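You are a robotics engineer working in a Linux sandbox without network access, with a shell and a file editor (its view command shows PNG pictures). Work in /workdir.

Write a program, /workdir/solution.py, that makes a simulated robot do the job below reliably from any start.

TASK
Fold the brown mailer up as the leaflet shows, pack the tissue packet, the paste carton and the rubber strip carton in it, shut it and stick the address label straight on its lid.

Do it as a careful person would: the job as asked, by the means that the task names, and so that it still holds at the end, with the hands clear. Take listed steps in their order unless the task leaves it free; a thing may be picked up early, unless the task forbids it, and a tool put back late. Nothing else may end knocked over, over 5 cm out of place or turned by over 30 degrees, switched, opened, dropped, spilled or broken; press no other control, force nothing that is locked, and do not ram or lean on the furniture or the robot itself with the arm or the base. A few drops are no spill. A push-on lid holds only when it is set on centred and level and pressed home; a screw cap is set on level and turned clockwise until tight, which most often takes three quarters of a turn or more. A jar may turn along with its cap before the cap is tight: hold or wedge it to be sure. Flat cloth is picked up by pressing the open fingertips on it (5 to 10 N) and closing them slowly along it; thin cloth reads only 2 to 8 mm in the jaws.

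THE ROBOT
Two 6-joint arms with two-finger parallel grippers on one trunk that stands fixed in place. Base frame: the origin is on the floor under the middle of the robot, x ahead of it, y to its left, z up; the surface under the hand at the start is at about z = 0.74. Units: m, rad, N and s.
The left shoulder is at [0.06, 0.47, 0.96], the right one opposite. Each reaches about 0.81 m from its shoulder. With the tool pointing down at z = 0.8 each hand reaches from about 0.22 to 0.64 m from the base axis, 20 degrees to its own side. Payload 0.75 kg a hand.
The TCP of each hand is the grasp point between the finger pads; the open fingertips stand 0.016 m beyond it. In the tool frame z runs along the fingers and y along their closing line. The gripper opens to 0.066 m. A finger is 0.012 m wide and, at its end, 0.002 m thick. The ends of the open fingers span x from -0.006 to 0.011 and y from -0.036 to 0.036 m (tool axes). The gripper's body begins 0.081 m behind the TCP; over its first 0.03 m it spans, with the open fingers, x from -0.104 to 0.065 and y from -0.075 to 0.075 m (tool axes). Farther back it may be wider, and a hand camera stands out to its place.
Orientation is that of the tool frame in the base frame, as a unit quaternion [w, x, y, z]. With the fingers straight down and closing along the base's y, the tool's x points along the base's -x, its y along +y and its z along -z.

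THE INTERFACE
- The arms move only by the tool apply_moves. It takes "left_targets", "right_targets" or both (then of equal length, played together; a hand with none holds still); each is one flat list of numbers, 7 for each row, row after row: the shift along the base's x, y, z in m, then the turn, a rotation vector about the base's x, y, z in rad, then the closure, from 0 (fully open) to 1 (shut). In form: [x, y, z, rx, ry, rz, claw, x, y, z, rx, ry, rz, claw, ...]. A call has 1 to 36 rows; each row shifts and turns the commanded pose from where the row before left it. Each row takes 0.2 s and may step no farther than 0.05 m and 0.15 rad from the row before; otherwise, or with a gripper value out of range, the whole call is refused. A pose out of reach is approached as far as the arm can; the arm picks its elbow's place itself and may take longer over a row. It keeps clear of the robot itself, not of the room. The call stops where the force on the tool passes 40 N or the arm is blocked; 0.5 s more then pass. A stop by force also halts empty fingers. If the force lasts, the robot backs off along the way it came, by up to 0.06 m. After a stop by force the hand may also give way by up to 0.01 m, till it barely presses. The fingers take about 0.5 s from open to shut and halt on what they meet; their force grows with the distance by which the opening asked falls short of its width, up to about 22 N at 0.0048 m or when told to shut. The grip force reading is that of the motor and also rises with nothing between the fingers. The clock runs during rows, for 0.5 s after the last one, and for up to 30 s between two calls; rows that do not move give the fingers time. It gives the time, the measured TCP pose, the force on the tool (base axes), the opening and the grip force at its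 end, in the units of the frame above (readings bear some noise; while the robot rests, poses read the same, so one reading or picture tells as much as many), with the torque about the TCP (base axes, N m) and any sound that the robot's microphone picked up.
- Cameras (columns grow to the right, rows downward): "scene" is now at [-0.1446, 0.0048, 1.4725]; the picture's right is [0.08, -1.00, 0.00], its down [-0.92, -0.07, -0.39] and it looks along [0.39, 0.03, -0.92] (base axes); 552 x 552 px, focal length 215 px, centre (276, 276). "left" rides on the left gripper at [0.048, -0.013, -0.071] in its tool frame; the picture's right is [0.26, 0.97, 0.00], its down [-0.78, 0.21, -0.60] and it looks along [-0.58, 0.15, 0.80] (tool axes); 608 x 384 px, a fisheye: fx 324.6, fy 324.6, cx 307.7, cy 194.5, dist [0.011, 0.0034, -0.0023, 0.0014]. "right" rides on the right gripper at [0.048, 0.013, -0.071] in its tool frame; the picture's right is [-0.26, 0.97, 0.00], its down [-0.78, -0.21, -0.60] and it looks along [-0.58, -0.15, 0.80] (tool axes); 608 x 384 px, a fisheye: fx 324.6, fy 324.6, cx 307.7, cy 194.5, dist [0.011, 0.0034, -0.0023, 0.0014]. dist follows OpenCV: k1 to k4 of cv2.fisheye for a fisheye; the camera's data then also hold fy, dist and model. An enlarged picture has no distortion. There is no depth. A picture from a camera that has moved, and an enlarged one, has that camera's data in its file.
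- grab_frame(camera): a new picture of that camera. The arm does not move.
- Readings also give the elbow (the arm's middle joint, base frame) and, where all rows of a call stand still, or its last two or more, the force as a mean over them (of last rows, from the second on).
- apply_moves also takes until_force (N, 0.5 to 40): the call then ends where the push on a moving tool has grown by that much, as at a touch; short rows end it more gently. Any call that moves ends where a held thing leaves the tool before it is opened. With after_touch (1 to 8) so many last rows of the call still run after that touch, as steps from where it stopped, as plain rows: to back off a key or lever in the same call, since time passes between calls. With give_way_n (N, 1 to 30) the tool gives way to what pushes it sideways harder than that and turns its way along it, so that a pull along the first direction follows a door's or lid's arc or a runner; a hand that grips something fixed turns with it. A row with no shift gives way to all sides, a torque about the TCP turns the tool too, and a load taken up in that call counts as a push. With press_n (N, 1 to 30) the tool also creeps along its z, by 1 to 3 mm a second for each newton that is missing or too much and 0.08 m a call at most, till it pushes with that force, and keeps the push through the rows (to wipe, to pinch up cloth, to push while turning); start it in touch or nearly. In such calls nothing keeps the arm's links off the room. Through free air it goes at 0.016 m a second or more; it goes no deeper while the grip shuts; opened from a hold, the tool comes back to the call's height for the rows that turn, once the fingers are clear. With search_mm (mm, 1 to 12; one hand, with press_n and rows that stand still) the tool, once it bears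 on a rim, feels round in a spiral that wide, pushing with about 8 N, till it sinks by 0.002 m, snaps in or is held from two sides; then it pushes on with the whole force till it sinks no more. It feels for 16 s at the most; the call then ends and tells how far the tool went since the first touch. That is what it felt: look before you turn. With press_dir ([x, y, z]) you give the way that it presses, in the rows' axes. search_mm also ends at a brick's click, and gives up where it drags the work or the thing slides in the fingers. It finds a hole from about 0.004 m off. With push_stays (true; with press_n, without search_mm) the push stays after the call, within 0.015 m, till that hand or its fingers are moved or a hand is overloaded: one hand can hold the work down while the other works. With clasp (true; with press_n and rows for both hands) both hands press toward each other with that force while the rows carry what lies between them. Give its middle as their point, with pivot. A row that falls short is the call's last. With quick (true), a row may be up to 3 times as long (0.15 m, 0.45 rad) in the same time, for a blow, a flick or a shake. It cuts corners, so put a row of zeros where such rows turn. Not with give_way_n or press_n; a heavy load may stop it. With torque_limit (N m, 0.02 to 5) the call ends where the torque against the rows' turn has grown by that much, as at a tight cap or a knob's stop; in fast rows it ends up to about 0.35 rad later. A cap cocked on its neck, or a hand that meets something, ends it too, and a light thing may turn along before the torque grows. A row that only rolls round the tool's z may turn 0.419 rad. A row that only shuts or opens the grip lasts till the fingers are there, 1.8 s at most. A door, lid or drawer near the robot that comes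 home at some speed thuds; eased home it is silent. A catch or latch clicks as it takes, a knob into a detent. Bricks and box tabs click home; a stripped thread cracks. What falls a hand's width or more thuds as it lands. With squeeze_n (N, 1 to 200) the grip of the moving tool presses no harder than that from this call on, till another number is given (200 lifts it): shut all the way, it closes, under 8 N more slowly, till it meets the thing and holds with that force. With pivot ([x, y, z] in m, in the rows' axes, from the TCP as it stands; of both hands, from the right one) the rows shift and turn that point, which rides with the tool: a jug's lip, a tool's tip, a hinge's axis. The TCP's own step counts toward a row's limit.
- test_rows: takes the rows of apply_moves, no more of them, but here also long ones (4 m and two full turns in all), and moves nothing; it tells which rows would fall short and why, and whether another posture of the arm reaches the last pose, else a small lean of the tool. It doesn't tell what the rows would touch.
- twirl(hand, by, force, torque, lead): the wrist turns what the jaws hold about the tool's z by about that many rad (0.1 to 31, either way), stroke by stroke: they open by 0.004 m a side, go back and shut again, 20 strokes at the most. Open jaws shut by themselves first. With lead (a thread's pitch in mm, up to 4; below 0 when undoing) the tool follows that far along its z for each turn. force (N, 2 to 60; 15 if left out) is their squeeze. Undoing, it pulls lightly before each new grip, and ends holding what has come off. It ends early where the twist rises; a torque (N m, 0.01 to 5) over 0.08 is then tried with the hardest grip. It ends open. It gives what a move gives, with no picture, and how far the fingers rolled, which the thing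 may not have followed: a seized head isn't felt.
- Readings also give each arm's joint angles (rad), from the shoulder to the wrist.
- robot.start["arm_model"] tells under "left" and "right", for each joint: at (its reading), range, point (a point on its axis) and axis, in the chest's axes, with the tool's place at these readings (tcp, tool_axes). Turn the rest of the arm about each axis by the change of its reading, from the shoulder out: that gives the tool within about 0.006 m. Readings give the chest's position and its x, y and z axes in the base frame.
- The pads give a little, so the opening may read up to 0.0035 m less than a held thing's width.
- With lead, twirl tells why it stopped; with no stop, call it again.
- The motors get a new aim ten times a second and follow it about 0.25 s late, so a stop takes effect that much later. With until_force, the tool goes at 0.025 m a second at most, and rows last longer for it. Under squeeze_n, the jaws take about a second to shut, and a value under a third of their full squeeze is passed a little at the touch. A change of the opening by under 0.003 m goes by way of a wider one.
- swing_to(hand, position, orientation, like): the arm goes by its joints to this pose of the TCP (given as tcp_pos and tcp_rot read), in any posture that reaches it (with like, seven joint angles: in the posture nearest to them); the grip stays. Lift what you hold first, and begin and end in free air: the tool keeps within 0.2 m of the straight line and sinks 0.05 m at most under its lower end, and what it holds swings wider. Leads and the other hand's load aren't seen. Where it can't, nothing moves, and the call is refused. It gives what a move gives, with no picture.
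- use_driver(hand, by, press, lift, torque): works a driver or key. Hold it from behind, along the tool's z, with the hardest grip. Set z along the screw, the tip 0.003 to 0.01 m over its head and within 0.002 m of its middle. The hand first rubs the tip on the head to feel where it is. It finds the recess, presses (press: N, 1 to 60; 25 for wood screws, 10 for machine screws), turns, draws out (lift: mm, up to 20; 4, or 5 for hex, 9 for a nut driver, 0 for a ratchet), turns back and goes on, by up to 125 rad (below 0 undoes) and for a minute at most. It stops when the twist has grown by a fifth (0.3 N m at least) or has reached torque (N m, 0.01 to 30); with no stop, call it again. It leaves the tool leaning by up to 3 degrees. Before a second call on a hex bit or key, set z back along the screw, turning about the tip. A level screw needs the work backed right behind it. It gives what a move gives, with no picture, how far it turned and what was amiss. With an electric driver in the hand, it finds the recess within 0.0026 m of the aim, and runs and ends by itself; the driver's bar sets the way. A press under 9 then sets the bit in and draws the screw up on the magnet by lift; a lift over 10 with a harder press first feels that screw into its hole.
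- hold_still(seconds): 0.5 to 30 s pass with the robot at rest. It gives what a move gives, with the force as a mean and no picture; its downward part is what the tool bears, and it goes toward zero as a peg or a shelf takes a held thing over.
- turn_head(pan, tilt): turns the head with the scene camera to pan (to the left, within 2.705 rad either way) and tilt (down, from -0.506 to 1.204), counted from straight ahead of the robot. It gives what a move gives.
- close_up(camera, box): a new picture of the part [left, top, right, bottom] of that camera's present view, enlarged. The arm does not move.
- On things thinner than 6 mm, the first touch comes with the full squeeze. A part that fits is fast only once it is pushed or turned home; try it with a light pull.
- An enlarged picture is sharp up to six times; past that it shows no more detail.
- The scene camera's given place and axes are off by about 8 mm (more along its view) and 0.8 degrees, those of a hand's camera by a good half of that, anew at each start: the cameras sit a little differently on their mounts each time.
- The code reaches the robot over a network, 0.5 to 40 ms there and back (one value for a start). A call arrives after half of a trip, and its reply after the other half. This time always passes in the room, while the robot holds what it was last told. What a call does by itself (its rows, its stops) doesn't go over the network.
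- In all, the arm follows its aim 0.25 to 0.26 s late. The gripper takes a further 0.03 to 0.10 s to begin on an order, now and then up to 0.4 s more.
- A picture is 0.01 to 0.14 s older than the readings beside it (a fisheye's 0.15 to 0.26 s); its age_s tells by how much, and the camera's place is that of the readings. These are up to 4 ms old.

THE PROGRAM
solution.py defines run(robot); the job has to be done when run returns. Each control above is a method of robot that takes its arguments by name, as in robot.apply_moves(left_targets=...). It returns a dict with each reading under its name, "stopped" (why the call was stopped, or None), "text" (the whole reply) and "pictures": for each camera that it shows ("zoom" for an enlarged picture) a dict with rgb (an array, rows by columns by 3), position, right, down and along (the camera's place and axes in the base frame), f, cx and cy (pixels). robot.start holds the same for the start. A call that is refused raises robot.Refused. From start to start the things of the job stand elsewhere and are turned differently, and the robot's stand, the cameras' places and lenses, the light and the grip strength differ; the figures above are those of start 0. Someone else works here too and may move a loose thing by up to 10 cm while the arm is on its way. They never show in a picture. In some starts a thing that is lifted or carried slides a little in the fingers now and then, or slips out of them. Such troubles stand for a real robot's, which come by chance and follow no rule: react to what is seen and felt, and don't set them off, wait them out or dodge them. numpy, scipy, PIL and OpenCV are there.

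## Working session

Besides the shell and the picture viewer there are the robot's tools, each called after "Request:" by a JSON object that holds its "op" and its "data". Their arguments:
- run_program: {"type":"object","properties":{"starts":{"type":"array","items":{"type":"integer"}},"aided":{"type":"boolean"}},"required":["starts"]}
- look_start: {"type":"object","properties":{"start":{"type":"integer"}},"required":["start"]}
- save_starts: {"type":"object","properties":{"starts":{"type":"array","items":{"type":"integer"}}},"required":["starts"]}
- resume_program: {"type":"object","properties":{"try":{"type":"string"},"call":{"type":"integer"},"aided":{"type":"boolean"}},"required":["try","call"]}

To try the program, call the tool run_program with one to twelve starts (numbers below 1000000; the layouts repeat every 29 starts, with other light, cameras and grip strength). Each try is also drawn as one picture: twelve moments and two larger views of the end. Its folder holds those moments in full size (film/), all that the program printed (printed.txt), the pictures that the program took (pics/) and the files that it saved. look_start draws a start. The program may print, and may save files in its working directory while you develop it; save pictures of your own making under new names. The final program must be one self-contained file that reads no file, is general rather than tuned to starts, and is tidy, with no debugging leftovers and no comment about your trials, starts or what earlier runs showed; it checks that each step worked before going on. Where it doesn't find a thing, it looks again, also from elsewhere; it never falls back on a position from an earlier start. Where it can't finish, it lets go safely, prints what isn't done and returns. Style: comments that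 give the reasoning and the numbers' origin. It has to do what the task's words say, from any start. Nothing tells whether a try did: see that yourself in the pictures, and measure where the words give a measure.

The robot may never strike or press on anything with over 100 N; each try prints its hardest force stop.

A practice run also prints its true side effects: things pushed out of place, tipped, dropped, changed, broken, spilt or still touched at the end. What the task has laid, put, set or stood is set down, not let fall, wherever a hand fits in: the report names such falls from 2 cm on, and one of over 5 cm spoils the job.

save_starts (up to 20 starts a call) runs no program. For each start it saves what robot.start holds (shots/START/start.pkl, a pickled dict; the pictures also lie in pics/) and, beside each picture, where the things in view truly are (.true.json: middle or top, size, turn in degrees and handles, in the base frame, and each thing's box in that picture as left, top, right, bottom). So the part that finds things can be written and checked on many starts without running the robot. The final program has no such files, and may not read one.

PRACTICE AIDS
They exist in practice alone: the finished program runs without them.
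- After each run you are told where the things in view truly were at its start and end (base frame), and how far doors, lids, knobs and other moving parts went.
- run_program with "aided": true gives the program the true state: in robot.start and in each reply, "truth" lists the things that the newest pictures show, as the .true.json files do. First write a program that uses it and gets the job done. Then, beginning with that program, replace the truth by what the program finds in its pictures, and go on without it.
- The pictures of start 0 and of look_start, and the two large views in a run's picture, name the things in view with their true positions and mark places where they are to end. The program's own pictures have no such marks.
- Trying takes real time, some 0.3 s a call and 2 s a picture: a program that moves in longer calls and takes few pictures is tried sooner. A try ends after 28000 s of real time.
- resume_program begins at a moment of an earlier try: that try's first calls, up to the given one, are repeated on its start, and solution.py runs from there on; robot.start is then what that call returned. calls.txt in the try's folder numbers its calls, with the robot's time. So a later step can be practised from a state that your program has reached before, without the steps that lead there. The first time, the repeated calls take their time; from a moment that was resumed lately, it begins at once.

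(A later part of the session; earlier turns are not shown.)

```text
truly, parts that move: brown mailer front wall turns from 90 (shut) to 0 (open) degrees: 0 at the start, 0 to 145.4 on the way, 87.3 at the end; brown mailer right front ear turns from 90 (shut) to 0 (open) degrees: -0 at the start, -11.7 to 157.3 on the way, 89.4 at the end; brown mailer right outer wall turns from 90 (shut) to 0 (open) degrees: 0 at the start, -3.2 to 90.5 on the way, 89.5 at the end; brown mailer left front ear turns from 90 (shut) to 0 (open) degrees: -0 at the start, -25.6 to 156.1 on the way, 89.4 at the end; brown mailer right wall top turns from 90 (shut) to 0 (open) degrees: -0 at the start, -0 to 86.4 on the way, 86.4 at the end; brown mailer left outer wall turns from 90 (shut) to 0 (open) degrees: 0 at the start, 0 to 90.5 on the way, 89.6 at the end; brown mailer right inner wall turns from 90 (shut) to 0 (open) degrees: -0 at the start, -0 to 119.2 on the way, 92.9 at the end; brown mailer left inner wall turns from 90 (shut) to 0 (open) degrees: -0 at the start, -0 to 115.4 on the way, 97.3 at the end
The mailer is folded, packed, shut and labelled.

start 63: the program ran to its end; ended at 1247 s after 428 calls; force stops 0; side effects: none; picture: runs/099_start63/film.png
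truly, at the start (base frame, m): brown mailer middle [0.337, -0.053, 0.75], turned -90.0 degrees; tissue packet middle [0.355, 0.3, 0.757], turned -66.0 degrees; brown mailer inside top [0.341, -0.053, 0.752], turned -90.0 degrees; paste carton middle [0.332, 0.21, 0.758], turned 1.0 degrees; rubber strip carton middle [0.561, 0.298, 0.757], turned -103.0 degrees; address label middle [0.41, -0.373, 0.824], turned -90.0 degrees; brown mailer right outer wall middle [0.337, -0.176, 0.75], turned to 0.0 degrees (shut 90.0, open 0.0); brown mailer front wall middle [0.261, -0.054, 0.75], turned to 0.0 degrees (shut 90.0, open 0.0); brown mailer right front ear middle [0.262, -0.164, 0.75], turned to -0.0 degrees (shut 90.0, open 0.0); brown mailer back wall middle [0.414, -0.053, 0.75], turned to -0.0 degrees (shut 90.0, open 0.0); brown mailer right back ear middle [0.412, -0.164, 0.75], turned to 0.0 degrees (shut 90.0, open 0.0); brown mailer right wall top middle [0.337, -0.208, 0.75], turned to -0.0 degrees (shut 90.0, open 0.0); packing board middle [0.409, -0.053, 0.744], turned -90.0 degrees; brown mailer right inner wall middle [0.337, -0.24, 0.75], turned to -0.0 degrees (shut 90.0, open 0.0); brown mailer right lid wing middle [0.488, -0.156, 0.75], turned to 0.0 degrees (shut 90.0, open 0.0); brown mailer lid middle [0.488, -0.053, 0.75], turned to -0.0 degrees (shut 90.0, open 0.0)
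truly, at the end (base frame, m): brown mailer middle [0.362, 0.009, 0.75], turned -92.0 degrees; rubber strip carton middle [0.345, -0.036, 0.76], turned 89.0 degrees; address label middle [0.364, -0.011, 0.809], turned -92.0 degrees; label feeder middle [0.471, -0.372, 0.786], turned -90.0 degrees; bare wing panel middle [0.389, -0.695, 0.753], turned 90.0 degrees; brown mailer left wall top middle [0.365, 0.099, 0.809], turned to 81.6 degrees (shut 90.0, open 0.0); brown mailer left front ear middle [0.334, 0.1, 0.78], turned to 89.3 degrees (shut 90.0, open 0.0); brown mailer left outer wall middle [0.365, 0.102, 0.78], turned to 89.6 degrees (shut 90.0, open 0.0); brown mailer left inner wall middle [0.365, 0.095, 0.781], turned to 97.6 degrees (shut 90.0, open 0.0); brown mailer left lid wing middle [0.366, 0.088, 0.785], turned to 96.8 degrees (shut 90.0, open 0.0); brown mailer right wall top middle [0.359, -0.081, 0.809], turned to 86.5 degrees (shut 90.0, open 0.0); brown mailer right front ear middle [0.329, -0.08, 0.78], turned to 89.3 degrees (shut 90.0, open 0.0); brown mailer right outer wall middle [0.359, -0.085, 0.78], turned to 89.5 degrees (shut 90.0, open 0.0); bare tail panel middle [0.39, -0.77, 0.753], turned -90.0 degrees; brown mailer right inner wall middle [0.359, -0.077, 0.781], turned to 92.8 degrees (shut 90.0, open 0.0); brown mailer right lid wing middle [0.361, -0.071, 0.785], turned to 95.0 degrees (shut 90.0, open 0.0)
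truly, parts that move: brown mailer right outer wall turns from 90 (shut) to 0 (open) degrees: 0 at the start, -3.4 to 90.5 on the way, 89.5 at the end; brown mailer front wall turns from 90 (shut) to 0 (open) degrees: 0 at the start, 0 to 143 on the way, 83 at the end; brown mailer right front ear turns from 90 (shut) to 0 (open) degrees: -0 at the start, -6.6 to 156 on the way, 89.3 at the end; brown mailer back wall turns from 90 (shut) to 0 (open) degrees: -0 at the start, -0 to 145.7 on the way, 91.3 at the end; brown mailer right back ear turns from 90 (shut) to 0 (open) degrees: 0 at the start, -21.7 to 158.2 on the way, 89.4 at the end; brown mailer right wall top turns from 90 (shut) to 0 (open) degrees: -0 at the start, -0 to 86.5 on the way, 86.5 at the end; brown mailer right inner wall turns from 90 (shut) to 0 (open) degrees: -0 at the start, -0 to 111.2 on the way, 92.8 at the end; brown mailer right lid wing turns from 90 (shut) to 0 (open) degrees: 0 at the start, -3.5 to 161.8 on the way, 95 at the end
The mailer is folded, packed, shut and labelled.

start 64: the program ran to its end; ended at 1210 s after 412 calls; force stops 0; side effects: none; picture: runs/099_start64/film.png
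truly, at the start (base frame, m): brown mailer middle [0.385, -0.028, 0.75], turned -91.0 degrees; tissue packet middle [0.545, 0.183, 0.757], turned 180.0 degrees; brown mailer inside top [0.389, -0.028, 0.752], turned -91.0 degrees; paste carton middle [0.354, 0.278, 0.758], turned 120.0 degrees; rubber strip carton middle [0.39, 0.364, 0.757], turned -22.0 degrees; address label middle [0.453, -0.349, 0.824], turned -91.0 degrees; brown mailer right front ear middle [0.309, -0.137, 0.75], turned to -0.0 degrees (shut 90.0, open 0.0); brown mailer right outer wall middle [0.383, -0.15, 0.75], turned to 0.0 degrees (shut 90.0, open 0.0); brown mailer right wall top middle [0.383, -0.183, 0.75], turned to -0.0 degrees (shut 90.0, open 0.0); brown mailer front wall middle [0.309, -0.027, 0.75], turned to 0.0 degrees (shut 90.0, open 0.0); brown mailer right inner wall middle [0.383, -0.214, 0.75], turned to -0.0 degrees (shut 90.0, open 0.0); brown mailer left inner wall middle [0.387, 0.158, 0.75], turned to -0.0 degrees (shut 90.0, open 0.0); brown mailer right back ear middle [0.459, -0.139, 0.75], turned to 0.0 degrees (shut 90.0, open 0.0); brown mailer left wall top middle [0.387, 0.127, 0.75], turned to -0.0 degrees (shut 90.0, open 0.0); brown mailer left outer wall middle [0.387, 0.095, 0.75], turned to 0.0 degrees (shut 90.0, open 0.0); brown mailer back wall middle [0.462, -0.029, 0.75], turned to -0.0 degrees (shut 90.0, open 0.0)
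truly, at the end (base frame, m): brown mailer middle [0.367, 0.014, 0.75], turned -90.0 degrees; rubber strip carton middle [0.353, -0.032, 0.76], turned 91.0 degrees; address label middle [0.372, -0.007, 0.808], turned -89.0 degrees; label feeder middle [0.514, -0.349, 0.786], turned -91.0 degrees; bare wing panel middle [0.439, -0.645, 0.753], turned 90.0 degrees; brown mailer left wall top middle [0.367, 0.105, 0.809], turned to 80.0 degrees (shut 90.0, open 0.0); brown mailer left front ear middle [0.338, 0.104, 0.779], turned to 89.4 degrees (shut 90.0, open 0.0); brown mailer left outer wall middle [0.366, 0.108, 0.78], turned to 89.6 degrees (shut 90.0, open 0.0); brown mailer left inner wall middle [0.367, 0.101, 0.782], turned to 99.2 degrees (shut 90.0, open 0.0); brown mailer left lid wing middle [0.368, 0.095, 0.785], turned to 94.2 degrees (shut 90.0, open 0.0); brown mailer right wall top middle [0.367, -0.076, 0.809], turned to 86.3 degrees (shut 90.0, open 0.0); bare tail panel middle [0.44, -0.72, 0.753], turned -90.0 degrees; brown mailer right front ear middle [0.339, -0.076, 0.779], turned to 89.4 degrees (shut 90.0, open 0.0); brown mailer right outer wall middle [0.367, -0.079, 0.78], turned to 89.5 degrees (shut 90.0, open 0.0); brown mailer right inner wall middle [0.367, -0.072, 0.781], turned to 93.0 degrees (shut 90.0, open 0.0); brown mailer right lid wing middle [0.369, -0.066, 0.785], turned to 95.6 degrees (shut 90.0, open 0.0)
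truly, parts that move: brown mailer right front ear turns from 90 (shut) to 0 (open) degrees: -0 at the start, -7.3 to 155.9 on the way, 89.4 at the end; brown mailer right outer wall turns from 90 (shut) to 0 (open) degrees: 0 at the start, -1.4 to 90.5 on the way, 89.5 at the end; brown mailer right wall top turns from 90 (shut) to 0 (open) degrees: -0 at the start, -0 to 86.3 on the way, 86.3 at the end; brown mailer front wall turns from 90 (shut) to 0 (open) degrees: 0 at the start, 0 to 143.1 on the way, 87.5 at the end; brown mailer right inner wall turns from 90 (shut) to 0 (open) degrees: -0 at the start, -0 to 111.1 on the way, 93 at the end; brown mailer left inner wall turns from 90 (shut) to 0 (open) degrees: -0 at the start, -0 to 119.3 on the way, 99.2 at the end; brown mailer right back ear turns from 90 (shut) to 0 (open) degrees: 0 at the start, -24.4 to 162.4 on the way, 89.4 at the end; brown mailer left wall top turns from 90 (shut) to 0 (open) degrees: -0 at the start, -0 to 80.8 on the way, 80 at the end
The mailer is folded, packed, shut and labelled.

start 65: the program ran to its end; ended at 1251 s after 426 calls; force stops 0; side effects: none; picture: runs/099_start65/film.png
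truly, at the start (base frame, m): brown mailer middle [0.282, -0.014, 0.75], turned -90.0 degrees; tissue packet middle [0.442, 0.23, 0.757], turned -15.0 degrees; brown mailer inside top [0.286, -0.014, 0.752], turned -90.0 degrees; paste carton middle [0.376, 0.364, 0.758], turned 138.0 degrees; rubber strip carton middle [0.34, 0.25, 0.757], turned 94.0 degrees; address label middle [0.353, -0.334, 0.824], turned -90.0 degrees; brown mailer right back ear middle [0.357, -0.125, 0.75], turned to 0.0 degrees (shut 90.0, open 0.0); brown mailer back wall middle [0.359, -0.014, 0.75], turned to -0.0 degrees (shut 90.0, open 0.0); brown mailer right outer wall middle [0.282, -0.136, 0.75], turned to 0.0 degrees (shut 90.0, open 0.0); packing board middle [0.354, -0.014, 0.744], turned -90.0 degrees; brown mailer right lid wing middle [0.433, -0.117, 0.75], turned to 0.0 degrees (shut 90.0, open 0.0); brown mailer right wall top middle [0.281, -0.169, 0.75], turned to -0.0 degrees (shut 90.0, open 0.0); brown mailer lid middle [0.434, -0.014, 0.75], turned to -0.0 degrees (shut 90.0, open 0.0); brown mailer right inner wall middle [0.281, -0.2, 0.75], turned to -0.0 degrees (shut 90.0, open 0.0); brown mailer right front ear middle [0.207, -0.124, 0.75], turned to -0.0 degrees (shut 90.0, open 0.0); brown mailer front wall middle [0.206, -0.014, 0.75], turned to 0.0 degrees (shut 90.0, open 0.0)
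truly, at the end (base frame, m): brown mailer middle [0.364, 0.009, 0.75], turned -92.0 degrees; rubber strip carton middle [0.348, -0.04, 0.76], turned -91.0 degrees; address label middle [0.365, -0.013, 0.809], turned -91.0 degrees; label feeder middle [0.414, -0.334, 0.786], turned -90.0 degrees; bare wing panel middle [0.34, -0.645, 0.753], turned 90.0 degrees; bare tail panel middle [0.34, -0.72, 0.753], turned -90.0 degrees; brown mailer left wall top middle [0.368, 0.099, 0.809], turned to 80.6 degrees (shut 90.0, open 0.0); brown mailer left front ear middle [0.339, 0.1, 0.779], turned to 89.4 degrees (shut 90.0, open 0.0); brown mailer left outer wall middle [0.368, 0.102, 0.78], turned to 89.6 degrees (shut 90.0, open 0.0); brown mailer right wall top middle [0.361, -0.082, 0.809], turned to 86.9 degrees (shut 90.0, open 0.0); brown mailer left inner wall middle [0.367, 0.095, 0.781], turned to 98.6 degrees (shut 90.0, open 0.0); brown mailer left lid wing middle [0.369, 0.089, 0.785], turned to 94.2 degrees (shut 90.0, open 0.0); brown mailer right front ear middle [0.333, -0.081, 0.779], turned to 89.4 degrees (shut 90.0, open 0.0); brown mailer right outer wall middle [0.361, -0.085, 0.78], turned to 89.5 degrees (shut 90.0, open 0.0); brown mailer right inner wall middle [0.361, -0.078, 0.781], turned to 92.4 degrees (shut 90.0, open 0.0); brown mailer right lid wing middle [0.363, -0.072, 0.785], turned to 93.9 degrees (shut 90.0, open 0.0)
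truly, parts that move: brown mailer right back ear turns from 90 (shut) to 0 (open) degrees: 0 at the start, -21.1 to 154 on the way, 89.4 at the end; brown mailer back wall turns from 90 (shut) to 0 (open) degrees: -0 at the start, -0 to 145.5 on the way, 91.3 at the end; brown mailer right outer wall turns from 90 (shut) to 0 (open) degrees: 0 at the start, 0 to 90.5 on the way, 89.5 at the end; brown mailer right lid wing turns from 90 (shut) to 0 (open) degrees: 0 at the start, -2.8 to 160.2 on the way, 93.9 at the end; brown mailer right wall top turns from 90 (shut) to 0 (open) degrees: -0 at the start, -0 to 86.9 on the way, 86.9 at the end; brown mailer lid turns from 90 (shut) to 0 (open) degrees: -0 at the start, -2 to 91.6 on the way, 91.6 at the end; brown mailer right inner wall turns from 90 (shut) to 0 (open) degrees: -0 at the start, -0 to 112.5 on the way, 92.4 at the end; brown mailer right front ear turns from 90 (shut) to 0 (open) degrees: -0 at the start, -10.8 to 156.6 on the way, 89.4 at the end
The mailer is folded, packed, shut and labelled.

start 66: the program ran to its end; ended at 1178 s after 406 calls; force stops 0; side effects: none; picture: runs/099_start66/film.png
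truly, at the start (base frame, m): brown mailer middle [0.386, 0.007, 0.75], turned -90.0 degrees; tissue packet middle [0.566, 0.284, 0.757], turned 43.0 degrees; brown mailer inside top [0.39, 0.007, 0.752], turned -90.0 degrees; paste carton middle [0.362, 0.39, 0.758], turned -48.0 degrees; rubber strip carton middle [0.32, 0.261, 0.757], turned 66.0 degrees; address label middle [0.46, -0.313, 0.824], turned -90.0 degrees; brown mailer right front ear middle [0.312, -0.104, 0.75], turned to -0.0 degrees (shut 90.0, open 0.0); brown mailer right outer wall middle [0.387, -0.116, 0.75], turned to 0.0 degrees (shut 90.0, open 0.0); brown mailer front wall middle [0.31, 0.006, 0.75], turned to 0.0 degrees (shut 90.0, open 0.0); brown mailer right wall top middle [0.387, -0.148, 0.75], turned to -0.0 degrees (shut 90.0, open 0.0); brown mailer right inner wall middle [0.387, -0.179, 0.75], turned to -0.0 degrees (shut 90.0, open 0.0); brown mailer right back ear middle [0.461, -0.103, 0.75], turned to 0.0 degrees (shut 90.0, open 0.0); brown mailer back wall middle [0.463, 0.007, 0.75], turned to -0.0 degrees (shut 90.0, open 0.0); packing board middle [0.458, 0.007, 0.744], turned -90.0 degrees; brown mailer left inner wall middle [0.385, 0.193, 0.75], turned to -0.0 degrees (shut 90.0, open 0.0); brown mailer left front ear middle [0.31, 0.117, 0.75], turned to -0.0 degrees (shut 90.0, open 0.0)
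truly, at the end (base frame, m): brown mailer middle [0.369, 0.016, 0.75], turned -89.0 degrees; rubber strip carton middle [0.354, -0.031, 0.76], turned 91.0 degrees; address label middle [0.373, -0.005, 0.809], turned -89.0 degrees; bare wing panel middle [0.439, -0.595, 0.753], turned 90.0 degrees; label feeder middle [0.521, -0.312, 0.786], turned -90.0 degrees; bare tail panel middle [0.44, -0.67, 0.753], turned -90.0 degrees; brown mailer left wall top middle [0.367, 0.106, 0.809], turned to 85.5 degrees (shut 90.0, open 0.0); brown mailer left front ear middle [0.337, 0.105, 0.78], turned to 89.3 degrees (shut 90.0, open 0.0); brown mailer left outer wall middle [0.367, 0.109, 0.78], turned to 89.5 degrees (shut 90.0, open 0.0); brown mailer left inner wall middle [0.367, 0.102, 0.781], turned to 93.8 degrees (shut 90.0, open 0.0); brown mailer left lid wing middle [0.369, 0.096, 0.785], turned to 95.1 degrees (shut 90.0, open 0.0); brown mailer right wall top middle [0.37, -0.074, 0.809], turned to 87.7 degrees (shut 90.0, open 0.0); brown mailer right front ear middle [0.34, -0.075, 0.78], turned to 89.4 degrees (shut 90.0, open 0.0); ring weight middle [0.57, -0.61, 0.75], turned -90.0 degrees; brown mailer right outer wall middle [0.37, -0.078, 0.78], turned to 89.5 degrees (shut 90.0, open 0.0); bare wing panel middle [0.439, -0.75, 0.753], turned -90.0 degrees
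truly, parts that move: brown mailer right front ear turns from 90 (shut) to 0 (open) degrees: -0 at the start, -12.6 to 155.9 on the way, 89.4 at the end; brown mailer right outer wall turns from 90 (shut) to 0 (open) degrees: 0 at the start, -2.9 to 90.5 on the way, 89.5 at the end; brown mailer front wall turns from 90 (shut) to 0 (open) degrees: 0 at the start, 0 to 146.2 on the way, 83.2 at the end; brown mailer right wall top turns from 90 (shut) to 0 (open) degrees: -0 at the start, -0 to 87.7 on the way, 87.7 at the end; brown mailer right inner wall turns from 90 (shut) to 0 (open) degrees: -0 at the start, -0 to 108.4 on the way, 91.6 at the end; brown mailer right back ear turns from 90 (shut) to 0 (open) degrees: 0 at the start, -22.2 to 164.7 on the way, 89.4 at the end; brown mailer back wall turns from 90 (shut) to 0 (open) degrees: -0 at the start, -0 to 145.9 on the way, 91.3 at the end; brown mailer left inner wall turns from 90 (shut) to 0 (open) degrees: -0 at the start, -0 to 111.8 on the way, 93.8 at the end
The mailer is folded, packed, shut and labelled.

start 75: the program ran to its end; ended at 1208 s after 421 calls; force stops 0; side effects: none; picture: runs/099_start75/film.png
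truly, at the start (base frame, m): brown mailer middle [0.289, -0.071, 0.75], turned -90.0 degrees; tissue packet middle [0.496, 0.247, 0.757], turned -124.0 degrees; brown mailer inside top [0.293, -0.071, 0.752], turned -90.0 degrees; paste carton middle [0.34, 0.324, 0.758], turned -169.0 degrees; rubber strip carton middle [0.286, 0.207, 0.757], turned -138.0 degrees; address label middle [0.364, -0.39, 0.824], turned -90.0 degrees; brown mailer back wall middle [0.366, -0.07, 0.75], turned to -0.0 degrees (shut 90.0, open 0.0); brown mailer right back ear middle [0.365, -0.181, 0.75], turned to 0.0 degrees (shut 90.0, open 0.0); packing board middle [0.361, -0.07, 0.744], turned -90.0 degrees; brown mailer right outer wall middle [0.29, -0.193, 0.75], turned to 0.0 degrees (shut 90.0, open 0.0); brown mailer lid middle [0.44, -0.07, 0.75], turned to -0.0 degrees (shut 90.0, open 0.0); brown mailer right wall top middle [0.29, -0.226, 0.75], turned to -0.0 degrees (shut 90.0, open 0.0); brown mailer right lid wing middle [0.441, -0.173, 0.75], turned to 0.0 degrees (shut 90.0, open 0.0); brown mailer front wall middle [0.213, -0.071, 0.75], turned to 0.0 degrees (shut 90.0, open 0.0); brown mailer right front ear middle [0.215, -0.182, 0.75], turned to -0.0 degrees (shut 90.0, open 0.0); brown mailer right inner wall middle [0.29, -0.257, 0.75], turned to -0.0 degrees (shut 90.0, open 0.0)
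truly, at the end (base frame, m): brown mailer middle [0.365, 0.008, 0.75], turned -95.0 degrees; rubber strip carton middle [0.345, -0.036, 0.76], turned -95.0 degrees; address label middle [0.366, -0.013, 0.808], turned -94.0 degrees; label feeder middle [0.424, -0.389, 0.786], turned -90.0 degrees; bare wing panel middle [0.34, -0.695, 0.753], turned 90.0 degrees; brown mailer left wall top middle [0.373, 0.098, 0.809], turned to 82.7 degrees (shut 90.0, open 0.0); brown mailer left front ear middle [0.343, 0.1, 0.78], turned to 89.3 degrees (shut 90.0, open 0.0); brown mailer right wall top middle [0.358, -0.082, 0.809], turned to 86.3 degrees (shut 90.0, open 0.0); brown mailer left outer wall middle [0.374, 0.101, 0.78], turned to 89.6 degrees (shut 90.0, open 0.0); brown mailer left inner wall middle [0.373, 0.094, 0.781], turned to 96.5 degrees (shut 90.0, open 0.0); brown mailer left lid wing middle [0.374, 0.088, 0.785], turned to 93.3 degrees (shut 90.0, open 0.0); brown mailer right front ear middle [0.328, -0.079, 0.78], turned to 89.3 degrees (shut 90.0, open 0.0); brown mailer right outer wall middle [0.357, -0.085, 0.78], turned to 89.5 degrees (shut 90.0, open 0.0); brown mailer right inner wall middle [0.358, -0.078, 0.781], turned to 93.0 degrees (shut 90.0, open 0.0); bare tail panel middle [0.34, -0.77, 0.753], turned -90.0 degrees; brown mailer right lid wing middle [0.36, -0.072, 0.785], turned to 94.7 degrees (shut 90.0, open 0.0)
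truly, parts that move: brown mailer back wall turns from 90 (shut) to 0 (open) degrees: -0 at the start, -0 to 145.4 on the way, 91.3 at the end; brown mailer right back ear turns from 90 (shut) to 0 (open) degrees: 0 at the start, -20.8 to 157.1 on the way, 89.4 at the end; brown mailer right outer wall turns from 90 (shut) to 0 (open) degrees: 0 at the start, 0 to 90.5 on the way, 89.5 at the end; brown mailer lid turns from 90 (shut) to 0 (open) degrees: -0 at the start, -2.4 to 91.6 on the way, 91.6 at the end; brown mailer right wall top turns from 90 (shut) to 0 (open) degrees: -0 at the start, -0 to 86.3 on the way, 86.3 at the end; brown mailer right lid wing turns from 90 (shut) to 0 (open) degrees: 0 at the start, -2.8 to 161.7 on the way, 94.7 at the end; brown mailer front wall turns from 90 (shut) to 0 (open) degrees: 0 at the start, 0 to 142.7 on the way, 83.4 at the end; brown mailer right front ear turns from 90 (shut) to 0 (open) degrees: -0 at the start, -6.2 to 154 on the way, 89.3 at the end
The mailer is folded, packed, shut and labelled.

start 76: the program ran to its end; ended at 1280 s after 462 calls; force stops 0; side effects: none; picture: runs/099_start76/film.png
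truly, at the start (base frame, m): brown mailer middle [0.298, 0.025, 0.75], turned -90.0 degrees; tissue packet middle [0.362, 0.434, 0.757], turned 128.0 degrees; brown mailer inside top [0.302, 0.025, 0.752], turned -90.0 degrees; paste carton middle [0.486, 0.202, 0.758], turned 145.0 degrees; rubber strip carton middle [0.403, 0.21, 0.757], turned -101.0 degrees; address label middle [0.371, -0.295, 0.824], turned -90.0 degrees; brown mailer right back ear middle [0.373, -0.085, 0.75], turned to 0.0 degrees (shut 90.0, open 0.0); brown mailer right outer wall middle [0.298, -0.097, 0.75], turned to 0.0 degrees (shut 90.0, open 0.0); brown mailer back wall middle [0.375, 0.025, 0.75], turned to -0.0 degrees (shut 90.0, open 0.0); brown mailer right wall top middle [0.298, -0.13, 0.75], turned to -0.0 degrees (shut 90.0, open 0.0); packing board middle [0.37, 0.025, 0.744], turned -90.0 degrees; brown mailer right lid wing middle [0.449, -0.078, 0.75], turned to 0.0 degrees (shut 90.0, open 0.0); brown mailer lid middle [0.449, 0.025, 0.75], turned to -0.0 degrees (shut 90.0, open 0.0); brown mailer right inner wall middle [0.298, -0.161, 0.75], turned to -0.0 degrees (shut 90.0, open 0.0); brown mailer right front ear middle [0.223, -0.085, 0.75], turned to -0.0 degrees (shut 90.0, open 0.0); brown mailer front wall middle [0.222, 0.025, 0.75], turned to 0.0 degrees (shut 90.0, open 0.0)
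truly, at the end (base frame, m): brown mailer middle [0.37, 0.02, 0.75], turned -89.0 degrees; rubber strip carton middle [0.357, -0.028, 0.76], turned -88.0 degrees; address label middle [0.376, -0.002, 0.809], turned -88.0 degrees; label feeder middle [0.431, -0.295, 0.786], turned -90.0 degrees; bare wing panel middle [0.34, -0.595, 0.753], turned 90.0 degrees; bare tail panel middle [0.34, -0.67, 0.753], turned -90.0 degrees; ring weight middle [0.47, -0.61, 0.75], turned -90.0 degrees; brown mailer left wall top middle [0.368, 0.111, 0.809], turned to 81.3 degrees (shut 90.0, open 0.0); ring weight middle [0.47, -0.675, 0.75], turned -90.0 degrees; ring weight middle [0.535, -0.61, 0.75], turned -90.0 degrees; brown mailer left front ear middle [0.34, 0.11, 0.779], turned to 89.4 degrees (shut 90.0, open 0.0); brown mailer left outer wall middle [0.368, 0.114, 0.78], turned to 89.6 degrees (shut 90.0, open 0.0); brown mailer left inner wall middle [0.368, 0.107, 0.781], turned to 97.9 degrees (shut 90.0, open 0.0); bare wing panel middle [0.34, -0.75, 0.753], turned -90.0 degrees; brown mailer left lid wing middle [0.37, 0.101, 0.785], turned to 94.2 degrees (shut 90.0, open 0.0); brown mailer right wall top middle [0.371, -0.07, 0.809], turned to 87.3 degrees (shut 90.0, open 0.0)
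truly, parts that move: brown mailer right back ear turns from 90 (shut) to 0 (open) degrees: 0 at the start, -9.6 to 158.4 on the way, 89.4 at the end; brown mailer right outer wall turns from 90 (shut) to 0 (open) degrees: 0 at the start, 0 to 90.5 on the way, 89.5 at the end; brown mailer back wall turns from 90 (shut) to 0 (open) degrees: -0 at the start, -0 to 146.2 on the way, 91.3 at the end; brown mailer right wall top turns from 90 (shut) to 0 (open) degrees: -0 at the start, -0 to 87.3 on the way, 87.3 at the end; brown mailer right lid wing turns from 90 (shut) to 0 (open) degrees: 0 at the start, 0 to 161.3 on the way, 93.4 at the end; brown mailer lid turns from 90 (shut) to 0 (open) degrees: -0 at the start, -3.5 to 91.6 on the way, 91.6 at the end; brown mailer right inner wall turns from 90 (shut) to 0 (open) degrees: -0 at the start, -0 to 109.3 on the way, 91.9 at the end; brown mailer right front ear turns from 90 (shut) to 0 (open) degrees: -0 at the start, -27.1 to 155.7 on the way, 89.4 at the end
moving the goods out of the way: the paste carton isn't in the fingers
The mailer is folded, packed, shut and labelled.

start 85: the program ran to its end; ended at 1224 s after 428 calls; force stops 0; side effects: none; picture: runs/099_start85/film.png
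truly, at the start (base frame, m): brown mailer middle [0.389, 0.076, 0.75], turned -90.0 degrees; tissue packet middle [0.604, 0.388, 0.757], turned 16.0 degrees; brown mailer inside top [0.393, 0.076, 0.752], turned -90.0 degrees; paste carton middle [0.347, 0.349, 0.758], turned 10.0 degrees; rubber strip carton middle [0.355, 0.432, 0.757], turned 22.0 degrees; address label middle [0.464, -0.243, 0.824], turned -90.0 degrees; brown mailer right front ear middle [0.315, -0.035, 0.75], turned to -0.0 degrees (shut 90.0, open 0.0); brown mailer front wall middle [0.313, 0.076, 0.75], turned to 0.0 degrees (shut 90.0, open 0.0); brown mailer right outer wall middle [0.39, -0.046, 0.75], turned to 0.0 degrees (shut 90.0, open 0.0); brown mailer right wall top middle [0.391, -0.079, 0.75], turned to -0.0 degrees (shut 90.0, open 0.0); brown mailer right back ear middle [0.465, -0.034, 0.75], turned to 0.0 degrees (shut 90.0, open 0.0); brown mailer back wall middle [0.466, 0.077, 0.75], turned to -0.0 degrees (shut 90.0, open 0.0); packing board middle [0.461, 0.077, 0.744], turned -90.0 degrees; brown mailer right inner wall middle [0.391, -0.11, 0.75], turned to -0.0 degrees (shut 90.0, open 0.0); brown mailer left front ear middle [0.314, 0.186, 0.75], turned to -0.0 degrees (shut 90.0, open 0.0); brown mailer left outer wall middle [0.388, 0.199, 0.75], turned to 0.0 degrees (shut 90.0, open 0.0)
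truly, at the end (base frame, m): brown mailer middle [0.36, 0.019, 0.75], turned -90.0 degrees; rubber strip carton middle [0.348, -0.027, 0.76], turned 89.0 degrees; address label middle [0.365, -0.002, 0.808], turned -90.0 degrees; bare wing panel middle [0.439, -0.545, 0.753], turned 90.0 degrees; bare tail panel middle [0.44, -0.62, 0.753], turned -90.0 degrees; label feeder middle [0.525, -0.243, 0.786], turned -90.0 degrees; brown mailer left wall top middle [0.361, 0.109, 0.809], turned to 82.0 degrees (shut 90.0, open 0.0); brown mailer left front ear middle [0.333, 0.109, 0.779], turned to 89.4 degrees (shut 90.0, open 0.0); bare wing panel middle [0.439, -0.7, 0.753], turned -90.0 degrees; brown mailer left outer wall middle [0.361, 0.112, 0.78], turned to 89.6 degrees (shut 90.0, open 0.0); brown mailer left inner wall middle [0.361, 0.105, 0.781], turned to 97.2 degrees (shut 90.0, open 0.0); brown mailer left lid wing middle [0.362, 0.099, 0.785], turned to 95.0 degrees (shut 90.0, open 0.0); ring weight middle [0.57, -0.56, 0.75], turned -90.0 degrees; brown mailer right wall top middle [0.36, -0.072, 0.809], turned to 86.8 degrees (shut 90.0, open 0.0); brown mailer right front ear middle [0.331, -0.071, 0.779], turned to 89.4 degrees (shut 90.0, open 0.0); brown mailer right outer wall middle [0.36, -0.075, 0.78], turned to 89.5 degrees (shut 90.0, open 0.0)
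truly, parts that move: brown mailer right front ear turns from 90 (shut) to 0 (open) degrees: -0 at the start, -52.2 to 154.8 on the way, 89.4 at the end; brown mailer front wall turns from 90 (shut) to 0 (open) degrees: 0 at the start, 0 to 147.7 on the way, 87.2 at the end; brown mailer right outer wall turns from 90 (shut) to 0 (open) degrees: 0 at the start, 0 to 90.5 on the way, 89.5 at the end; brown mailer right wall top turns from 90 (shut) to 0 (open) degrees: -0 at the start, -0 to 86.8 on the way, 86.8 at the end; brown mailer right back ear turns from 90 (shut) to 0 (open) degrees: 0 at the start, -8.6 to 161.3 on the way, 89.4 at the end; brown mailer back wall turns from 90 (shut) to 0 (open) degrees: -0 at the start, -0 to 145.5 on the way, 91.3 at the end; brown mailer right inner wall turns from 90 (shut) to 0 (open) degrees: -0 at the start, -0 to 108.4 on the way, 92.4 at the end; brown mailer left front ear turns from 90 (shut) to 0 (open) degrees: -0 at the start, -14.6 to 153.3 on the way, 89.4 at the end
The mailer is folded, packed, shut and labelled.

start 86: the program ran to its end; ended at 1187 s after 386 calls; force stops 0; side effects: none; picture: runs/099_start86/film.png
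truly, at the start (base frame, m): brown mailer middle [0.336, 0.067, 0.75], turned -91.0 degrees; tissue packet middle [0.54, 0.387, 0.757], turned -78.0 degrees; brown mailer inside top [0.34, 0.067, 0.752], turned -91.0 degrees; paste carton middle [0.324, 0.354, 0.758], turned -11.0 degrees; rubber strip carton middle [0.467, 0.293, 0.757], turned -129.0 degrees; address label middle [0.404, -0.254, 0.824], turned -91.0 degrees; brown mailer right outer wall middle [0.334, -0.055, 0.75], turned to 0.0 degrees (shut 90.0, open 0.0); brown mailer right wall top middle [0.334, -0.087, 0.75], turned to -0.0 degrees (shut 90.0, open 0.0); brown mailer right back ear middle [0.409, -0.044, 0.75], turned to 0.0 degrees (shut 90.0, open 0.0); brown mailer right front ear middle [0.26, -0.042, 0.75], turned to -0.0 degrees (shut 90.0, open 0.0); brown mailer right inner wall middle [0.333, -0.119, 0.75], turned to -0.0 degrees (shut 90.0, open 0.0); brown mailer back wall middle [0.413, 0.066, 0.75], turned to -0.0 degrees (shut 90.0, open 0.0); packing board middle [0.408, 0.066, 0.744], turned -91.0 degrees; brown mailer front wall middle [0.26, 0.068, 0.75], turned to 0.0 degrees (shut 90.0, open 0.0); brown mailer right lid wing middle [0.486, -0.038, 0.75], turned to 0.0 degrees (shut 90.0, open 0.0); brown mailer lid middle [0.488, 0.065, 0.75], turned to -0.0 degrees (shut 90.0, open 0.0)
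truly, at the end (base frame, m): brown mailer middle [0.363, 0.008, 0.75], turned -91.0 degrees; rubber strip carton middle [0.347, -0.038, 0.76], turned 90.0 degrees; address label middle [0.365, -0.013, 0.808], turned -90.0 degrees; bare wing panel middle [0.389, -0.545, 0.753], turned 90.0 degrees; bare tail panel middle [0.39, -0.62, 0.753], turned -90.0 degrees; label feeder middle [0.465, -0.255, 0.786], turned -91.0 degrees; ring weight middle [0.52, -0.56, 0.75], turned -90.0 degrees; bare wing panel middle [0.389, -0.7, 0.753], turned -90.0 degrees; brown mailer left wall top middle [0.364, 0.098, 0.809], turned to 80.4 degrees (shut 90.0, open 0.0); ring weight middle [0.52, -0.625, 0.75], turned -90.0 degrees; brown mailer left front ear middle [0.334, 0.099, 0.78], turned to 89.4 degrees (shut 90.0, open 0.0); brown mailer left outer wall middle [0.364, 0.102, 0.78], turned to 89.6 degrees (shut 90.0, open 0.0); brown mailer right wall top middle [0.361, -0.082, 0.809], turned to 87.0 degrees (shut 90.0, open 0.0); brown mailer left inner wall middle [0.364, 0.095, 0.781], turned to 98.8 degrees (shut 90.0, open 0.0); brown mailer left lid wing middle [0.365, 0.089, 0.785], turned to 92.5 degrees (shut 90.0, open 0.0); ring weight middle [0.585, -0.56, 0.75], turned -90.0 degrees
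truly, parts that move: brown mailer right outer wall turns from 90 (shut) to 0 (open) degrees: 0 at the start, 0 to 90.5 on the way, 89.5 at the end; brown mailer right wall top turns from 90 (shut) to 0 (open) degrees: -0 at the start, -0 to 87 on the way, 87 at the end; brown mailer right back ear turns from 90 (shut) to 0 (open) degrees: 0 at the start, -8.8 to 161.3 on the way, 89.4 at the end; brown mailer right front ear turns from 90 (shut) to 0 (open) degrees: -0 at the start, -42 to 155.6 on the way, 89.4 at the end; brown mailer right inner wall turns from 90 (shut) to 0 (open) degrees: -0 at the start, -0 to 118.7 on the way, 92.3 at the end; brown mailer back wall turns from 90 (shut) to 0 (open) degrees: -0 at the start, -0 to 145.6 on the way, 91.3 at the end; brown mailer front wall turns from 90 (shut) to 0 (open) degrees: 0 at the start, 0 to 142.1 on the way, 83.1 at the end; brown mailer right lid wing turns from 90 (shut) to 0 (open) degrees: 0 at the start, -2.6 to 162.3 on the way, 95.5 at the end
The mailer is folded, packed, shut and labelled.

start 100: the program ran to its end; ended at 1344 s after 467 calls; force stops 1, the hardest at 40 N; side effects: none; picture: runs/099_start100/film.png
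truly, at the start (base frame, m): brown mailer middle [0.341, -0.026, 0.75], turned -90.0 degrees; tissue packet middle [0.413, 0.273, 0.757], turned 120.0 degrees; brown mailer inside top [0.345, -0.026, 0.752], turned -90.0 degrees; paste carton middle [0.302, 0.38, 0.758], turned -155.0 degrees; rubber strip carton middle [0.531, 0.151, 0.757], turned -98.0 degrees; address label middle [0.411, -0.346, 0.824], turned -90.0 degrees; brown mailer right outer wall middle [0.34, -0.148, 0.75], turned to 0.0 degrees (shut 90.0, open 0.0); brown mailer right wall top middle [0.34, -0.181, 0.75], turned to -0.0 degrees (shut 90.0, open 0.0); brown mailer right front ear middle [0.265, -0.136, 0.75], turned to -0.0 degrees (shut 90.0, open 0.0); brown mailer right back ear middle [0.415, -0.137, 0.75], turned to 0.0 degrees (shut 90.0, open 0.0); brown mailer right inner wall middle [0.339, -0.212, 0.75], turned to -0.0 degrees (shut 90.0, open 0.0); brown mailer left inner wall middle [0.342, 0.161, 0.75], turned to -0.0 degrees (shut 90.0, open 0.0); brown mailer front wall middle [0.264, -0.025, 0.75], turned to 0.0 degrees (shut 90.0, open 0.0); brown mailer back wall middle [0.417, -0.026, 0.75], turned to -0.0 degrees (shut 90.0, open 0.0); brown mailer left wall top middle [0.342, 0.129, 0.75], turned to -0.0 degrees (shut 90.0, open 0.0); packing board middle [0.413, -0.026, 0.744], turned -90.0 degrees
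truly, at the end (base frame, m): brown mailer middle [0.357, 0.011, 0.75], turned -91.0 degrees; rubber strip carton middle [0.34, -0.035, 0.76], turned 90.0 degrees; address label middle [0.361, -0.011, 0.808], turned -90.0 degrees; label feeder middle [0.472, -0.346, 0.786], turned -90.0 degrees; bare wing panel middle [0.39, -0.645, 0.753], turned 90.0 degrees; bare tail panel middle [0.39, -0.72, 0.753], turned -90.0 degrees; brown mailer left wall top middle [0.358, 0.101, 0.809], turned to 79.5 degrees (shut 90.0, open 0.0); brown mailer right wall top middle [0.356, -0.079, 0.809], turned to 86.9 degrees (shut 90.0, open 0.0); brown mailer left front ear middle [0.329, 0.101, 0.78], turned to 89.4 degrees (shut 90.0, open 0.0); brown mailer left outer wall middle [0.358, 0.104, 0.78], turned to 89.6 degrees (shut 90.0, open 0.0); brown mailer right front ear middle [0.327, -0.079, 0.78], turned to 89.4 degrees (shut 90.0, open 0.0); brown mailer right outer wall middle [0.356, -0.083, 0.78], turned to 89.5 degrees (shut 90.0, open 0.0); brown mailer left inner wall middle [0.358, 0.097, 0.782], turned to 99.7 degrees (shut 90.0, open 0.0); brown mailer left lid wing middle [0.36, 0.092, 0.785], turned to 91.9 degrees (shut 90.0, open 0.0); brown mailer right inner wall middle [0.356, -0.076, 0.781], turned to 92.3 degrees (shut 90.0, open 0.0); brown mailer right lid wing middle [0.358, -0.07, 0.785], turned to 94.4 degrees (shut 90.0, open 0.0)
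truly, parts that move: brown mailer right outer wall turns from 90 (shut) to 0 (open) degrees: 0 at the start, -1.5 to 90.5 on the way, 89.5 at the end; brown mailer right wall top turns from 90 (shut) to 0 (open) degrees: -0 at the start, -0 to 86.9 on the way, 86.9 at the end; brown mailer right front ear turns from 90 (shut) to 0 (open) degrees: -0 at the start, -0 to 156.1 on the way, 89.4 at the end; brown mailer right back ear turns from 90 (shut) to 0 (open) degrees: 0 at the start, -22.4 to 155.4 on the way, 89.4 at the end; brown mailer right inner wall turns from 90 (shut) to 0 (open) degrees: -0 at the start, -0 to 109 on the way, 92.3 at the end; brown mailer left inner wall turns from 90 (shut) to 0 (open) degrees: -0 at the start, -0 to 118.3 on the way, 99.7 at the end; brown mailer front wall turns from 90 (shut) to 0 (open) degrees: 0 at the start, -0.1 to 133.9 on the way, 84.7 at the end; brown mailer back wall turns from 90 (shut) to 0 (open) degrees: -0 at the start, -0 to 145.9 on the way, 91.3 at the end
moving the goods out of the way: the tissue packet isn't where it was
folding the front wall up: stopped in row 26 (right hand): the force on the tool passed its limit at 40 N
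The mailer is folded, packed, shut and labelled.
```

```bash
cd /workdir; for d in runs/099_start*; do echo "== $d"; tail -n 4 $d/printed.txt; done; ls runs/099_start76; grep -n -i -E "open\(|imwrite|pickle|truth|start [0-9]|TODO|debug" solution.py | head
```

```text
== runs/099_start100
moving the goods out of the way: the tissue packet isn't where it was
folding the front wall up: stopped in row 26 (right hand): the force on the tool passed its limit at 40 N
The mailer is folded, packed, shut and labelled.
== runs/099_start110
The mailer is folded, packed, shut and labelled.
== runs/099_start60
The mailer is folded, packed, shut and labelled.
== runs/099_start63
The mailer is folded, packed, shut and labelled.
== runs/099_start64
The mailer is folded, packed, shut and labelled.
== runs/099_start65
The mailer is folded, packed, shut and labelled.
== runs/099_start66
The mailer is folded, packed, shut and labelled.
== runs/099_start75
The mailer is folded, packed, shut and labelled.
== runs/099_start76
moving the goods out of the way: the paste carton isn't in the fingers
The mailer is folded, packed, shut and labelled.
== runs/099_start81
The mailer is folded, packed, shut and labelled.
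== runs/099_start85
The mailer is folded, packed, shut and labelled.
== runs/099_start86
The mailer is folded, packed, shut and labelled.
calls.txt
film
film.png
pics
printed.txt
solution.py
259:        """A lead that lasts from pose to pose is in truth an error of the aim; book half of it there."""
```

View /workdir/runs/099_start76/film.png

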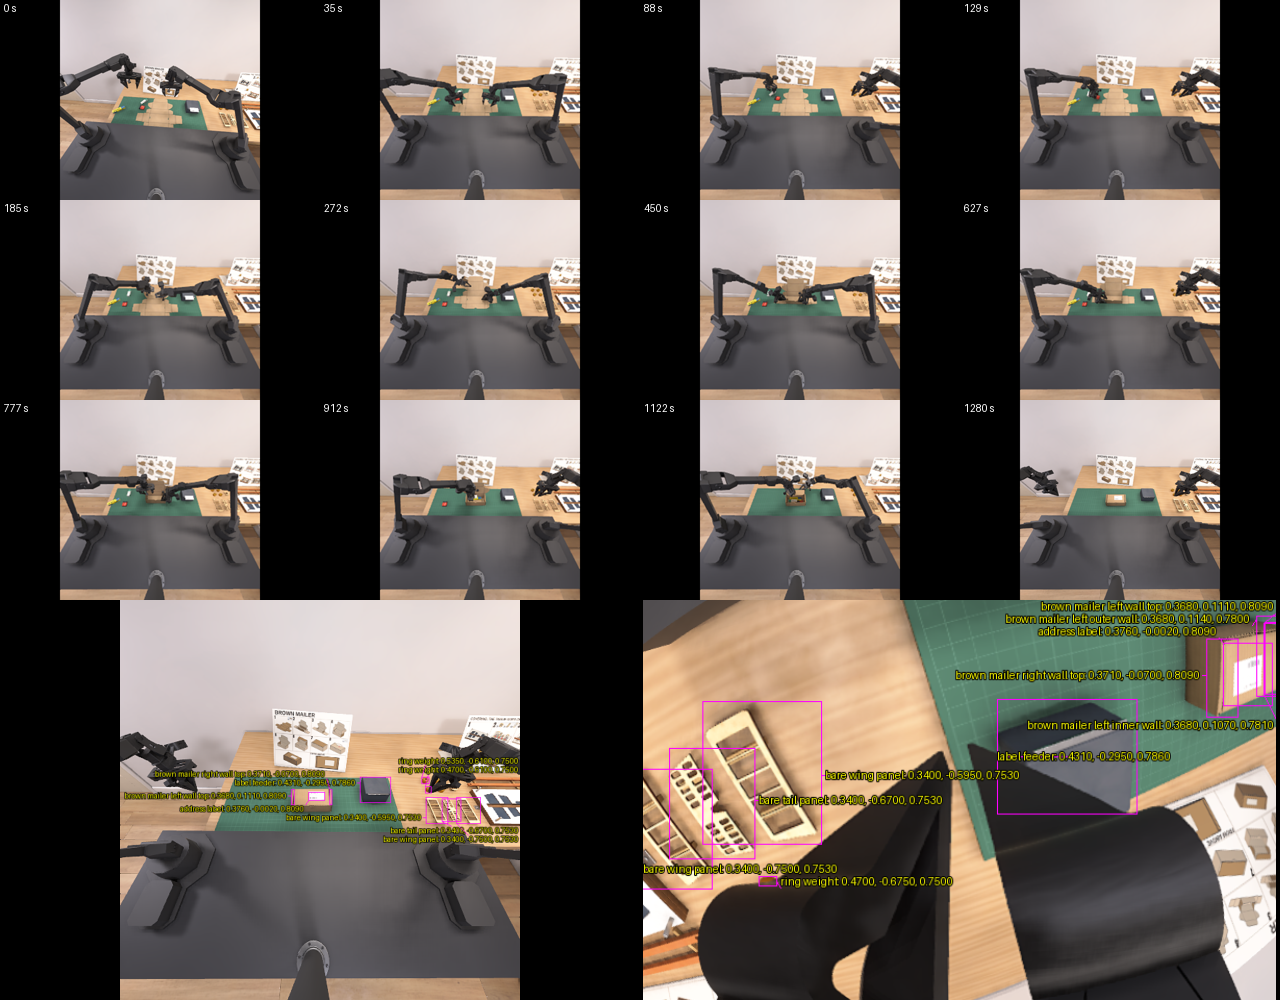

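```bash
cd /workdir; cmp solution.py runs/099_start76/solution.py && echo same; ls runs/099_start76/pics | grep png | tail -n 60 | tr '\n' ' '; echo; ls runs/099_start76/film; sed -n 1,200p src/h_pack.py | grep -n -E "def |close_up|grab_frame|look" ; sed -n 1,60p runs/099_start76/calls.txt | cut -c1-170
```

```text
same
054_left.png 065_zoom.png 066_zoom.png 067_zoom.png 068_zoom.png 069_zoom.png 072_left.png 090_zoom.png 091_zoom.png 093_zoom.png 094_zoom.png 095_zoom.png 099_left.png 114_zoom.png 115_zoom.png 116_zoom.png 117_zoom.png 118_zoom.png 145_zoom.png 169_zoom.png 188_zoom.png 214_zoom.png 221_zoom.png 232_zoom.png 244_zoom.png 253_zoom.png 265_zoom.png 277_zoom.png 294_zoom.png 299_zoom.png 317_zoom.png 331_zoom.png 346_zoom.png 347_zoom.png 348_zoom.png 349_zoom.png 350_zoom.png 353_left.png 369_zoom.png 370_zoom.png 371_zoom.png 372_zoom.png 375_left.png 390_zoom.png 391_zoom.png 392_zoom.png 396_left.png 415_zoom.png 416_zoom.png 434_zoom.png 448_zoom.png 464_zoom.png 465_zoom.png 466_zoom.png 467_zoom.png 470_right.png 483_zoom.png 517_zoom.png 518_zoom.png 519_zoom.png 
00_0s.png
01_35s.png
02_88s.png
03_129s.png
04_185s.png
05_272s.png
06_450s.png
07_627s.png
08_777s.png
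09_912s.png
10_1122s.png
11_1280s.png
20:    def room_for_fingers(self, name, axes, gap):
26:    def plan_move(self, name, places):
30:        def poses(choice):
52:    def move_thing(self, name, places):
93:    def check_grip(self, name):
97:    def in_the_way(self, goods):
100:    def set_aside(self):
115:    def pack_next(self):
1 4.0 s apply_moves
2 5.1 s turn_head
3 5.1 s grab_frame
4 5.1 s close_up
5 5.3 s close_up
6 9.2 s apply_moves
7 9.2 s grab_frame
8 9.4 s grab_frame
9 11.9 s apply_moves
10 11.9 s grab_frame
11 12.0 s grab_frame
12 15.5 s apply_moves
13 15.5 s grab_frame
14 15.6 s grab_frame
15 20.9 s apply_moves
16 20.9 s grab_frame
17 21.0 s grab_frame
18 26.9 s apply_moves
19 26.9 s grab_frame
20 27.0 s grab_frame
21 30.9 s apply_moves
22 30.9 s grab_frame
23 31.0 s grab_frame
24 34.7 s apply_moves
25 34.7 s grab_frame
26 34.8 s grab_frame
27 37.9 s apply_moves
28 37.9 s grab_frame
29 38.0 s grab_frame
30 41.7 s apply_moves
31 45.6 s apply_moves
32 46.6 s turn_head
33 46.6 s grab_frame
34 46.7 s close_up
35 46.9 s close_up
36 46.9 s close_up
37 47.0 s close_up
38 47.0 s close_up
39 47.1 s close_up
40 47.3 s close_up
41 50.6 s close_up
42 50.6 s close_up
43 50.9 s close_up
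44 51.1 s close_up
45 55.0 s apply_moves
46 56.4 s apply_moves
47 56.4 s grab_frame
48 58.2 s apply_moves
49 59.5 s apply_moves
50 61.3 s apply_moves
51 64.8 s apply_moves
52 66.3 s apply_moves
53 70.0 s apply_moves
54 73.8 s apply_moves
55 73.8 s close_up
56 77.7 s close_up
57 77.7 s close_up
58 78.1 s close_up
59 78.5 s close_up
60 82.1 s apply_moves
```

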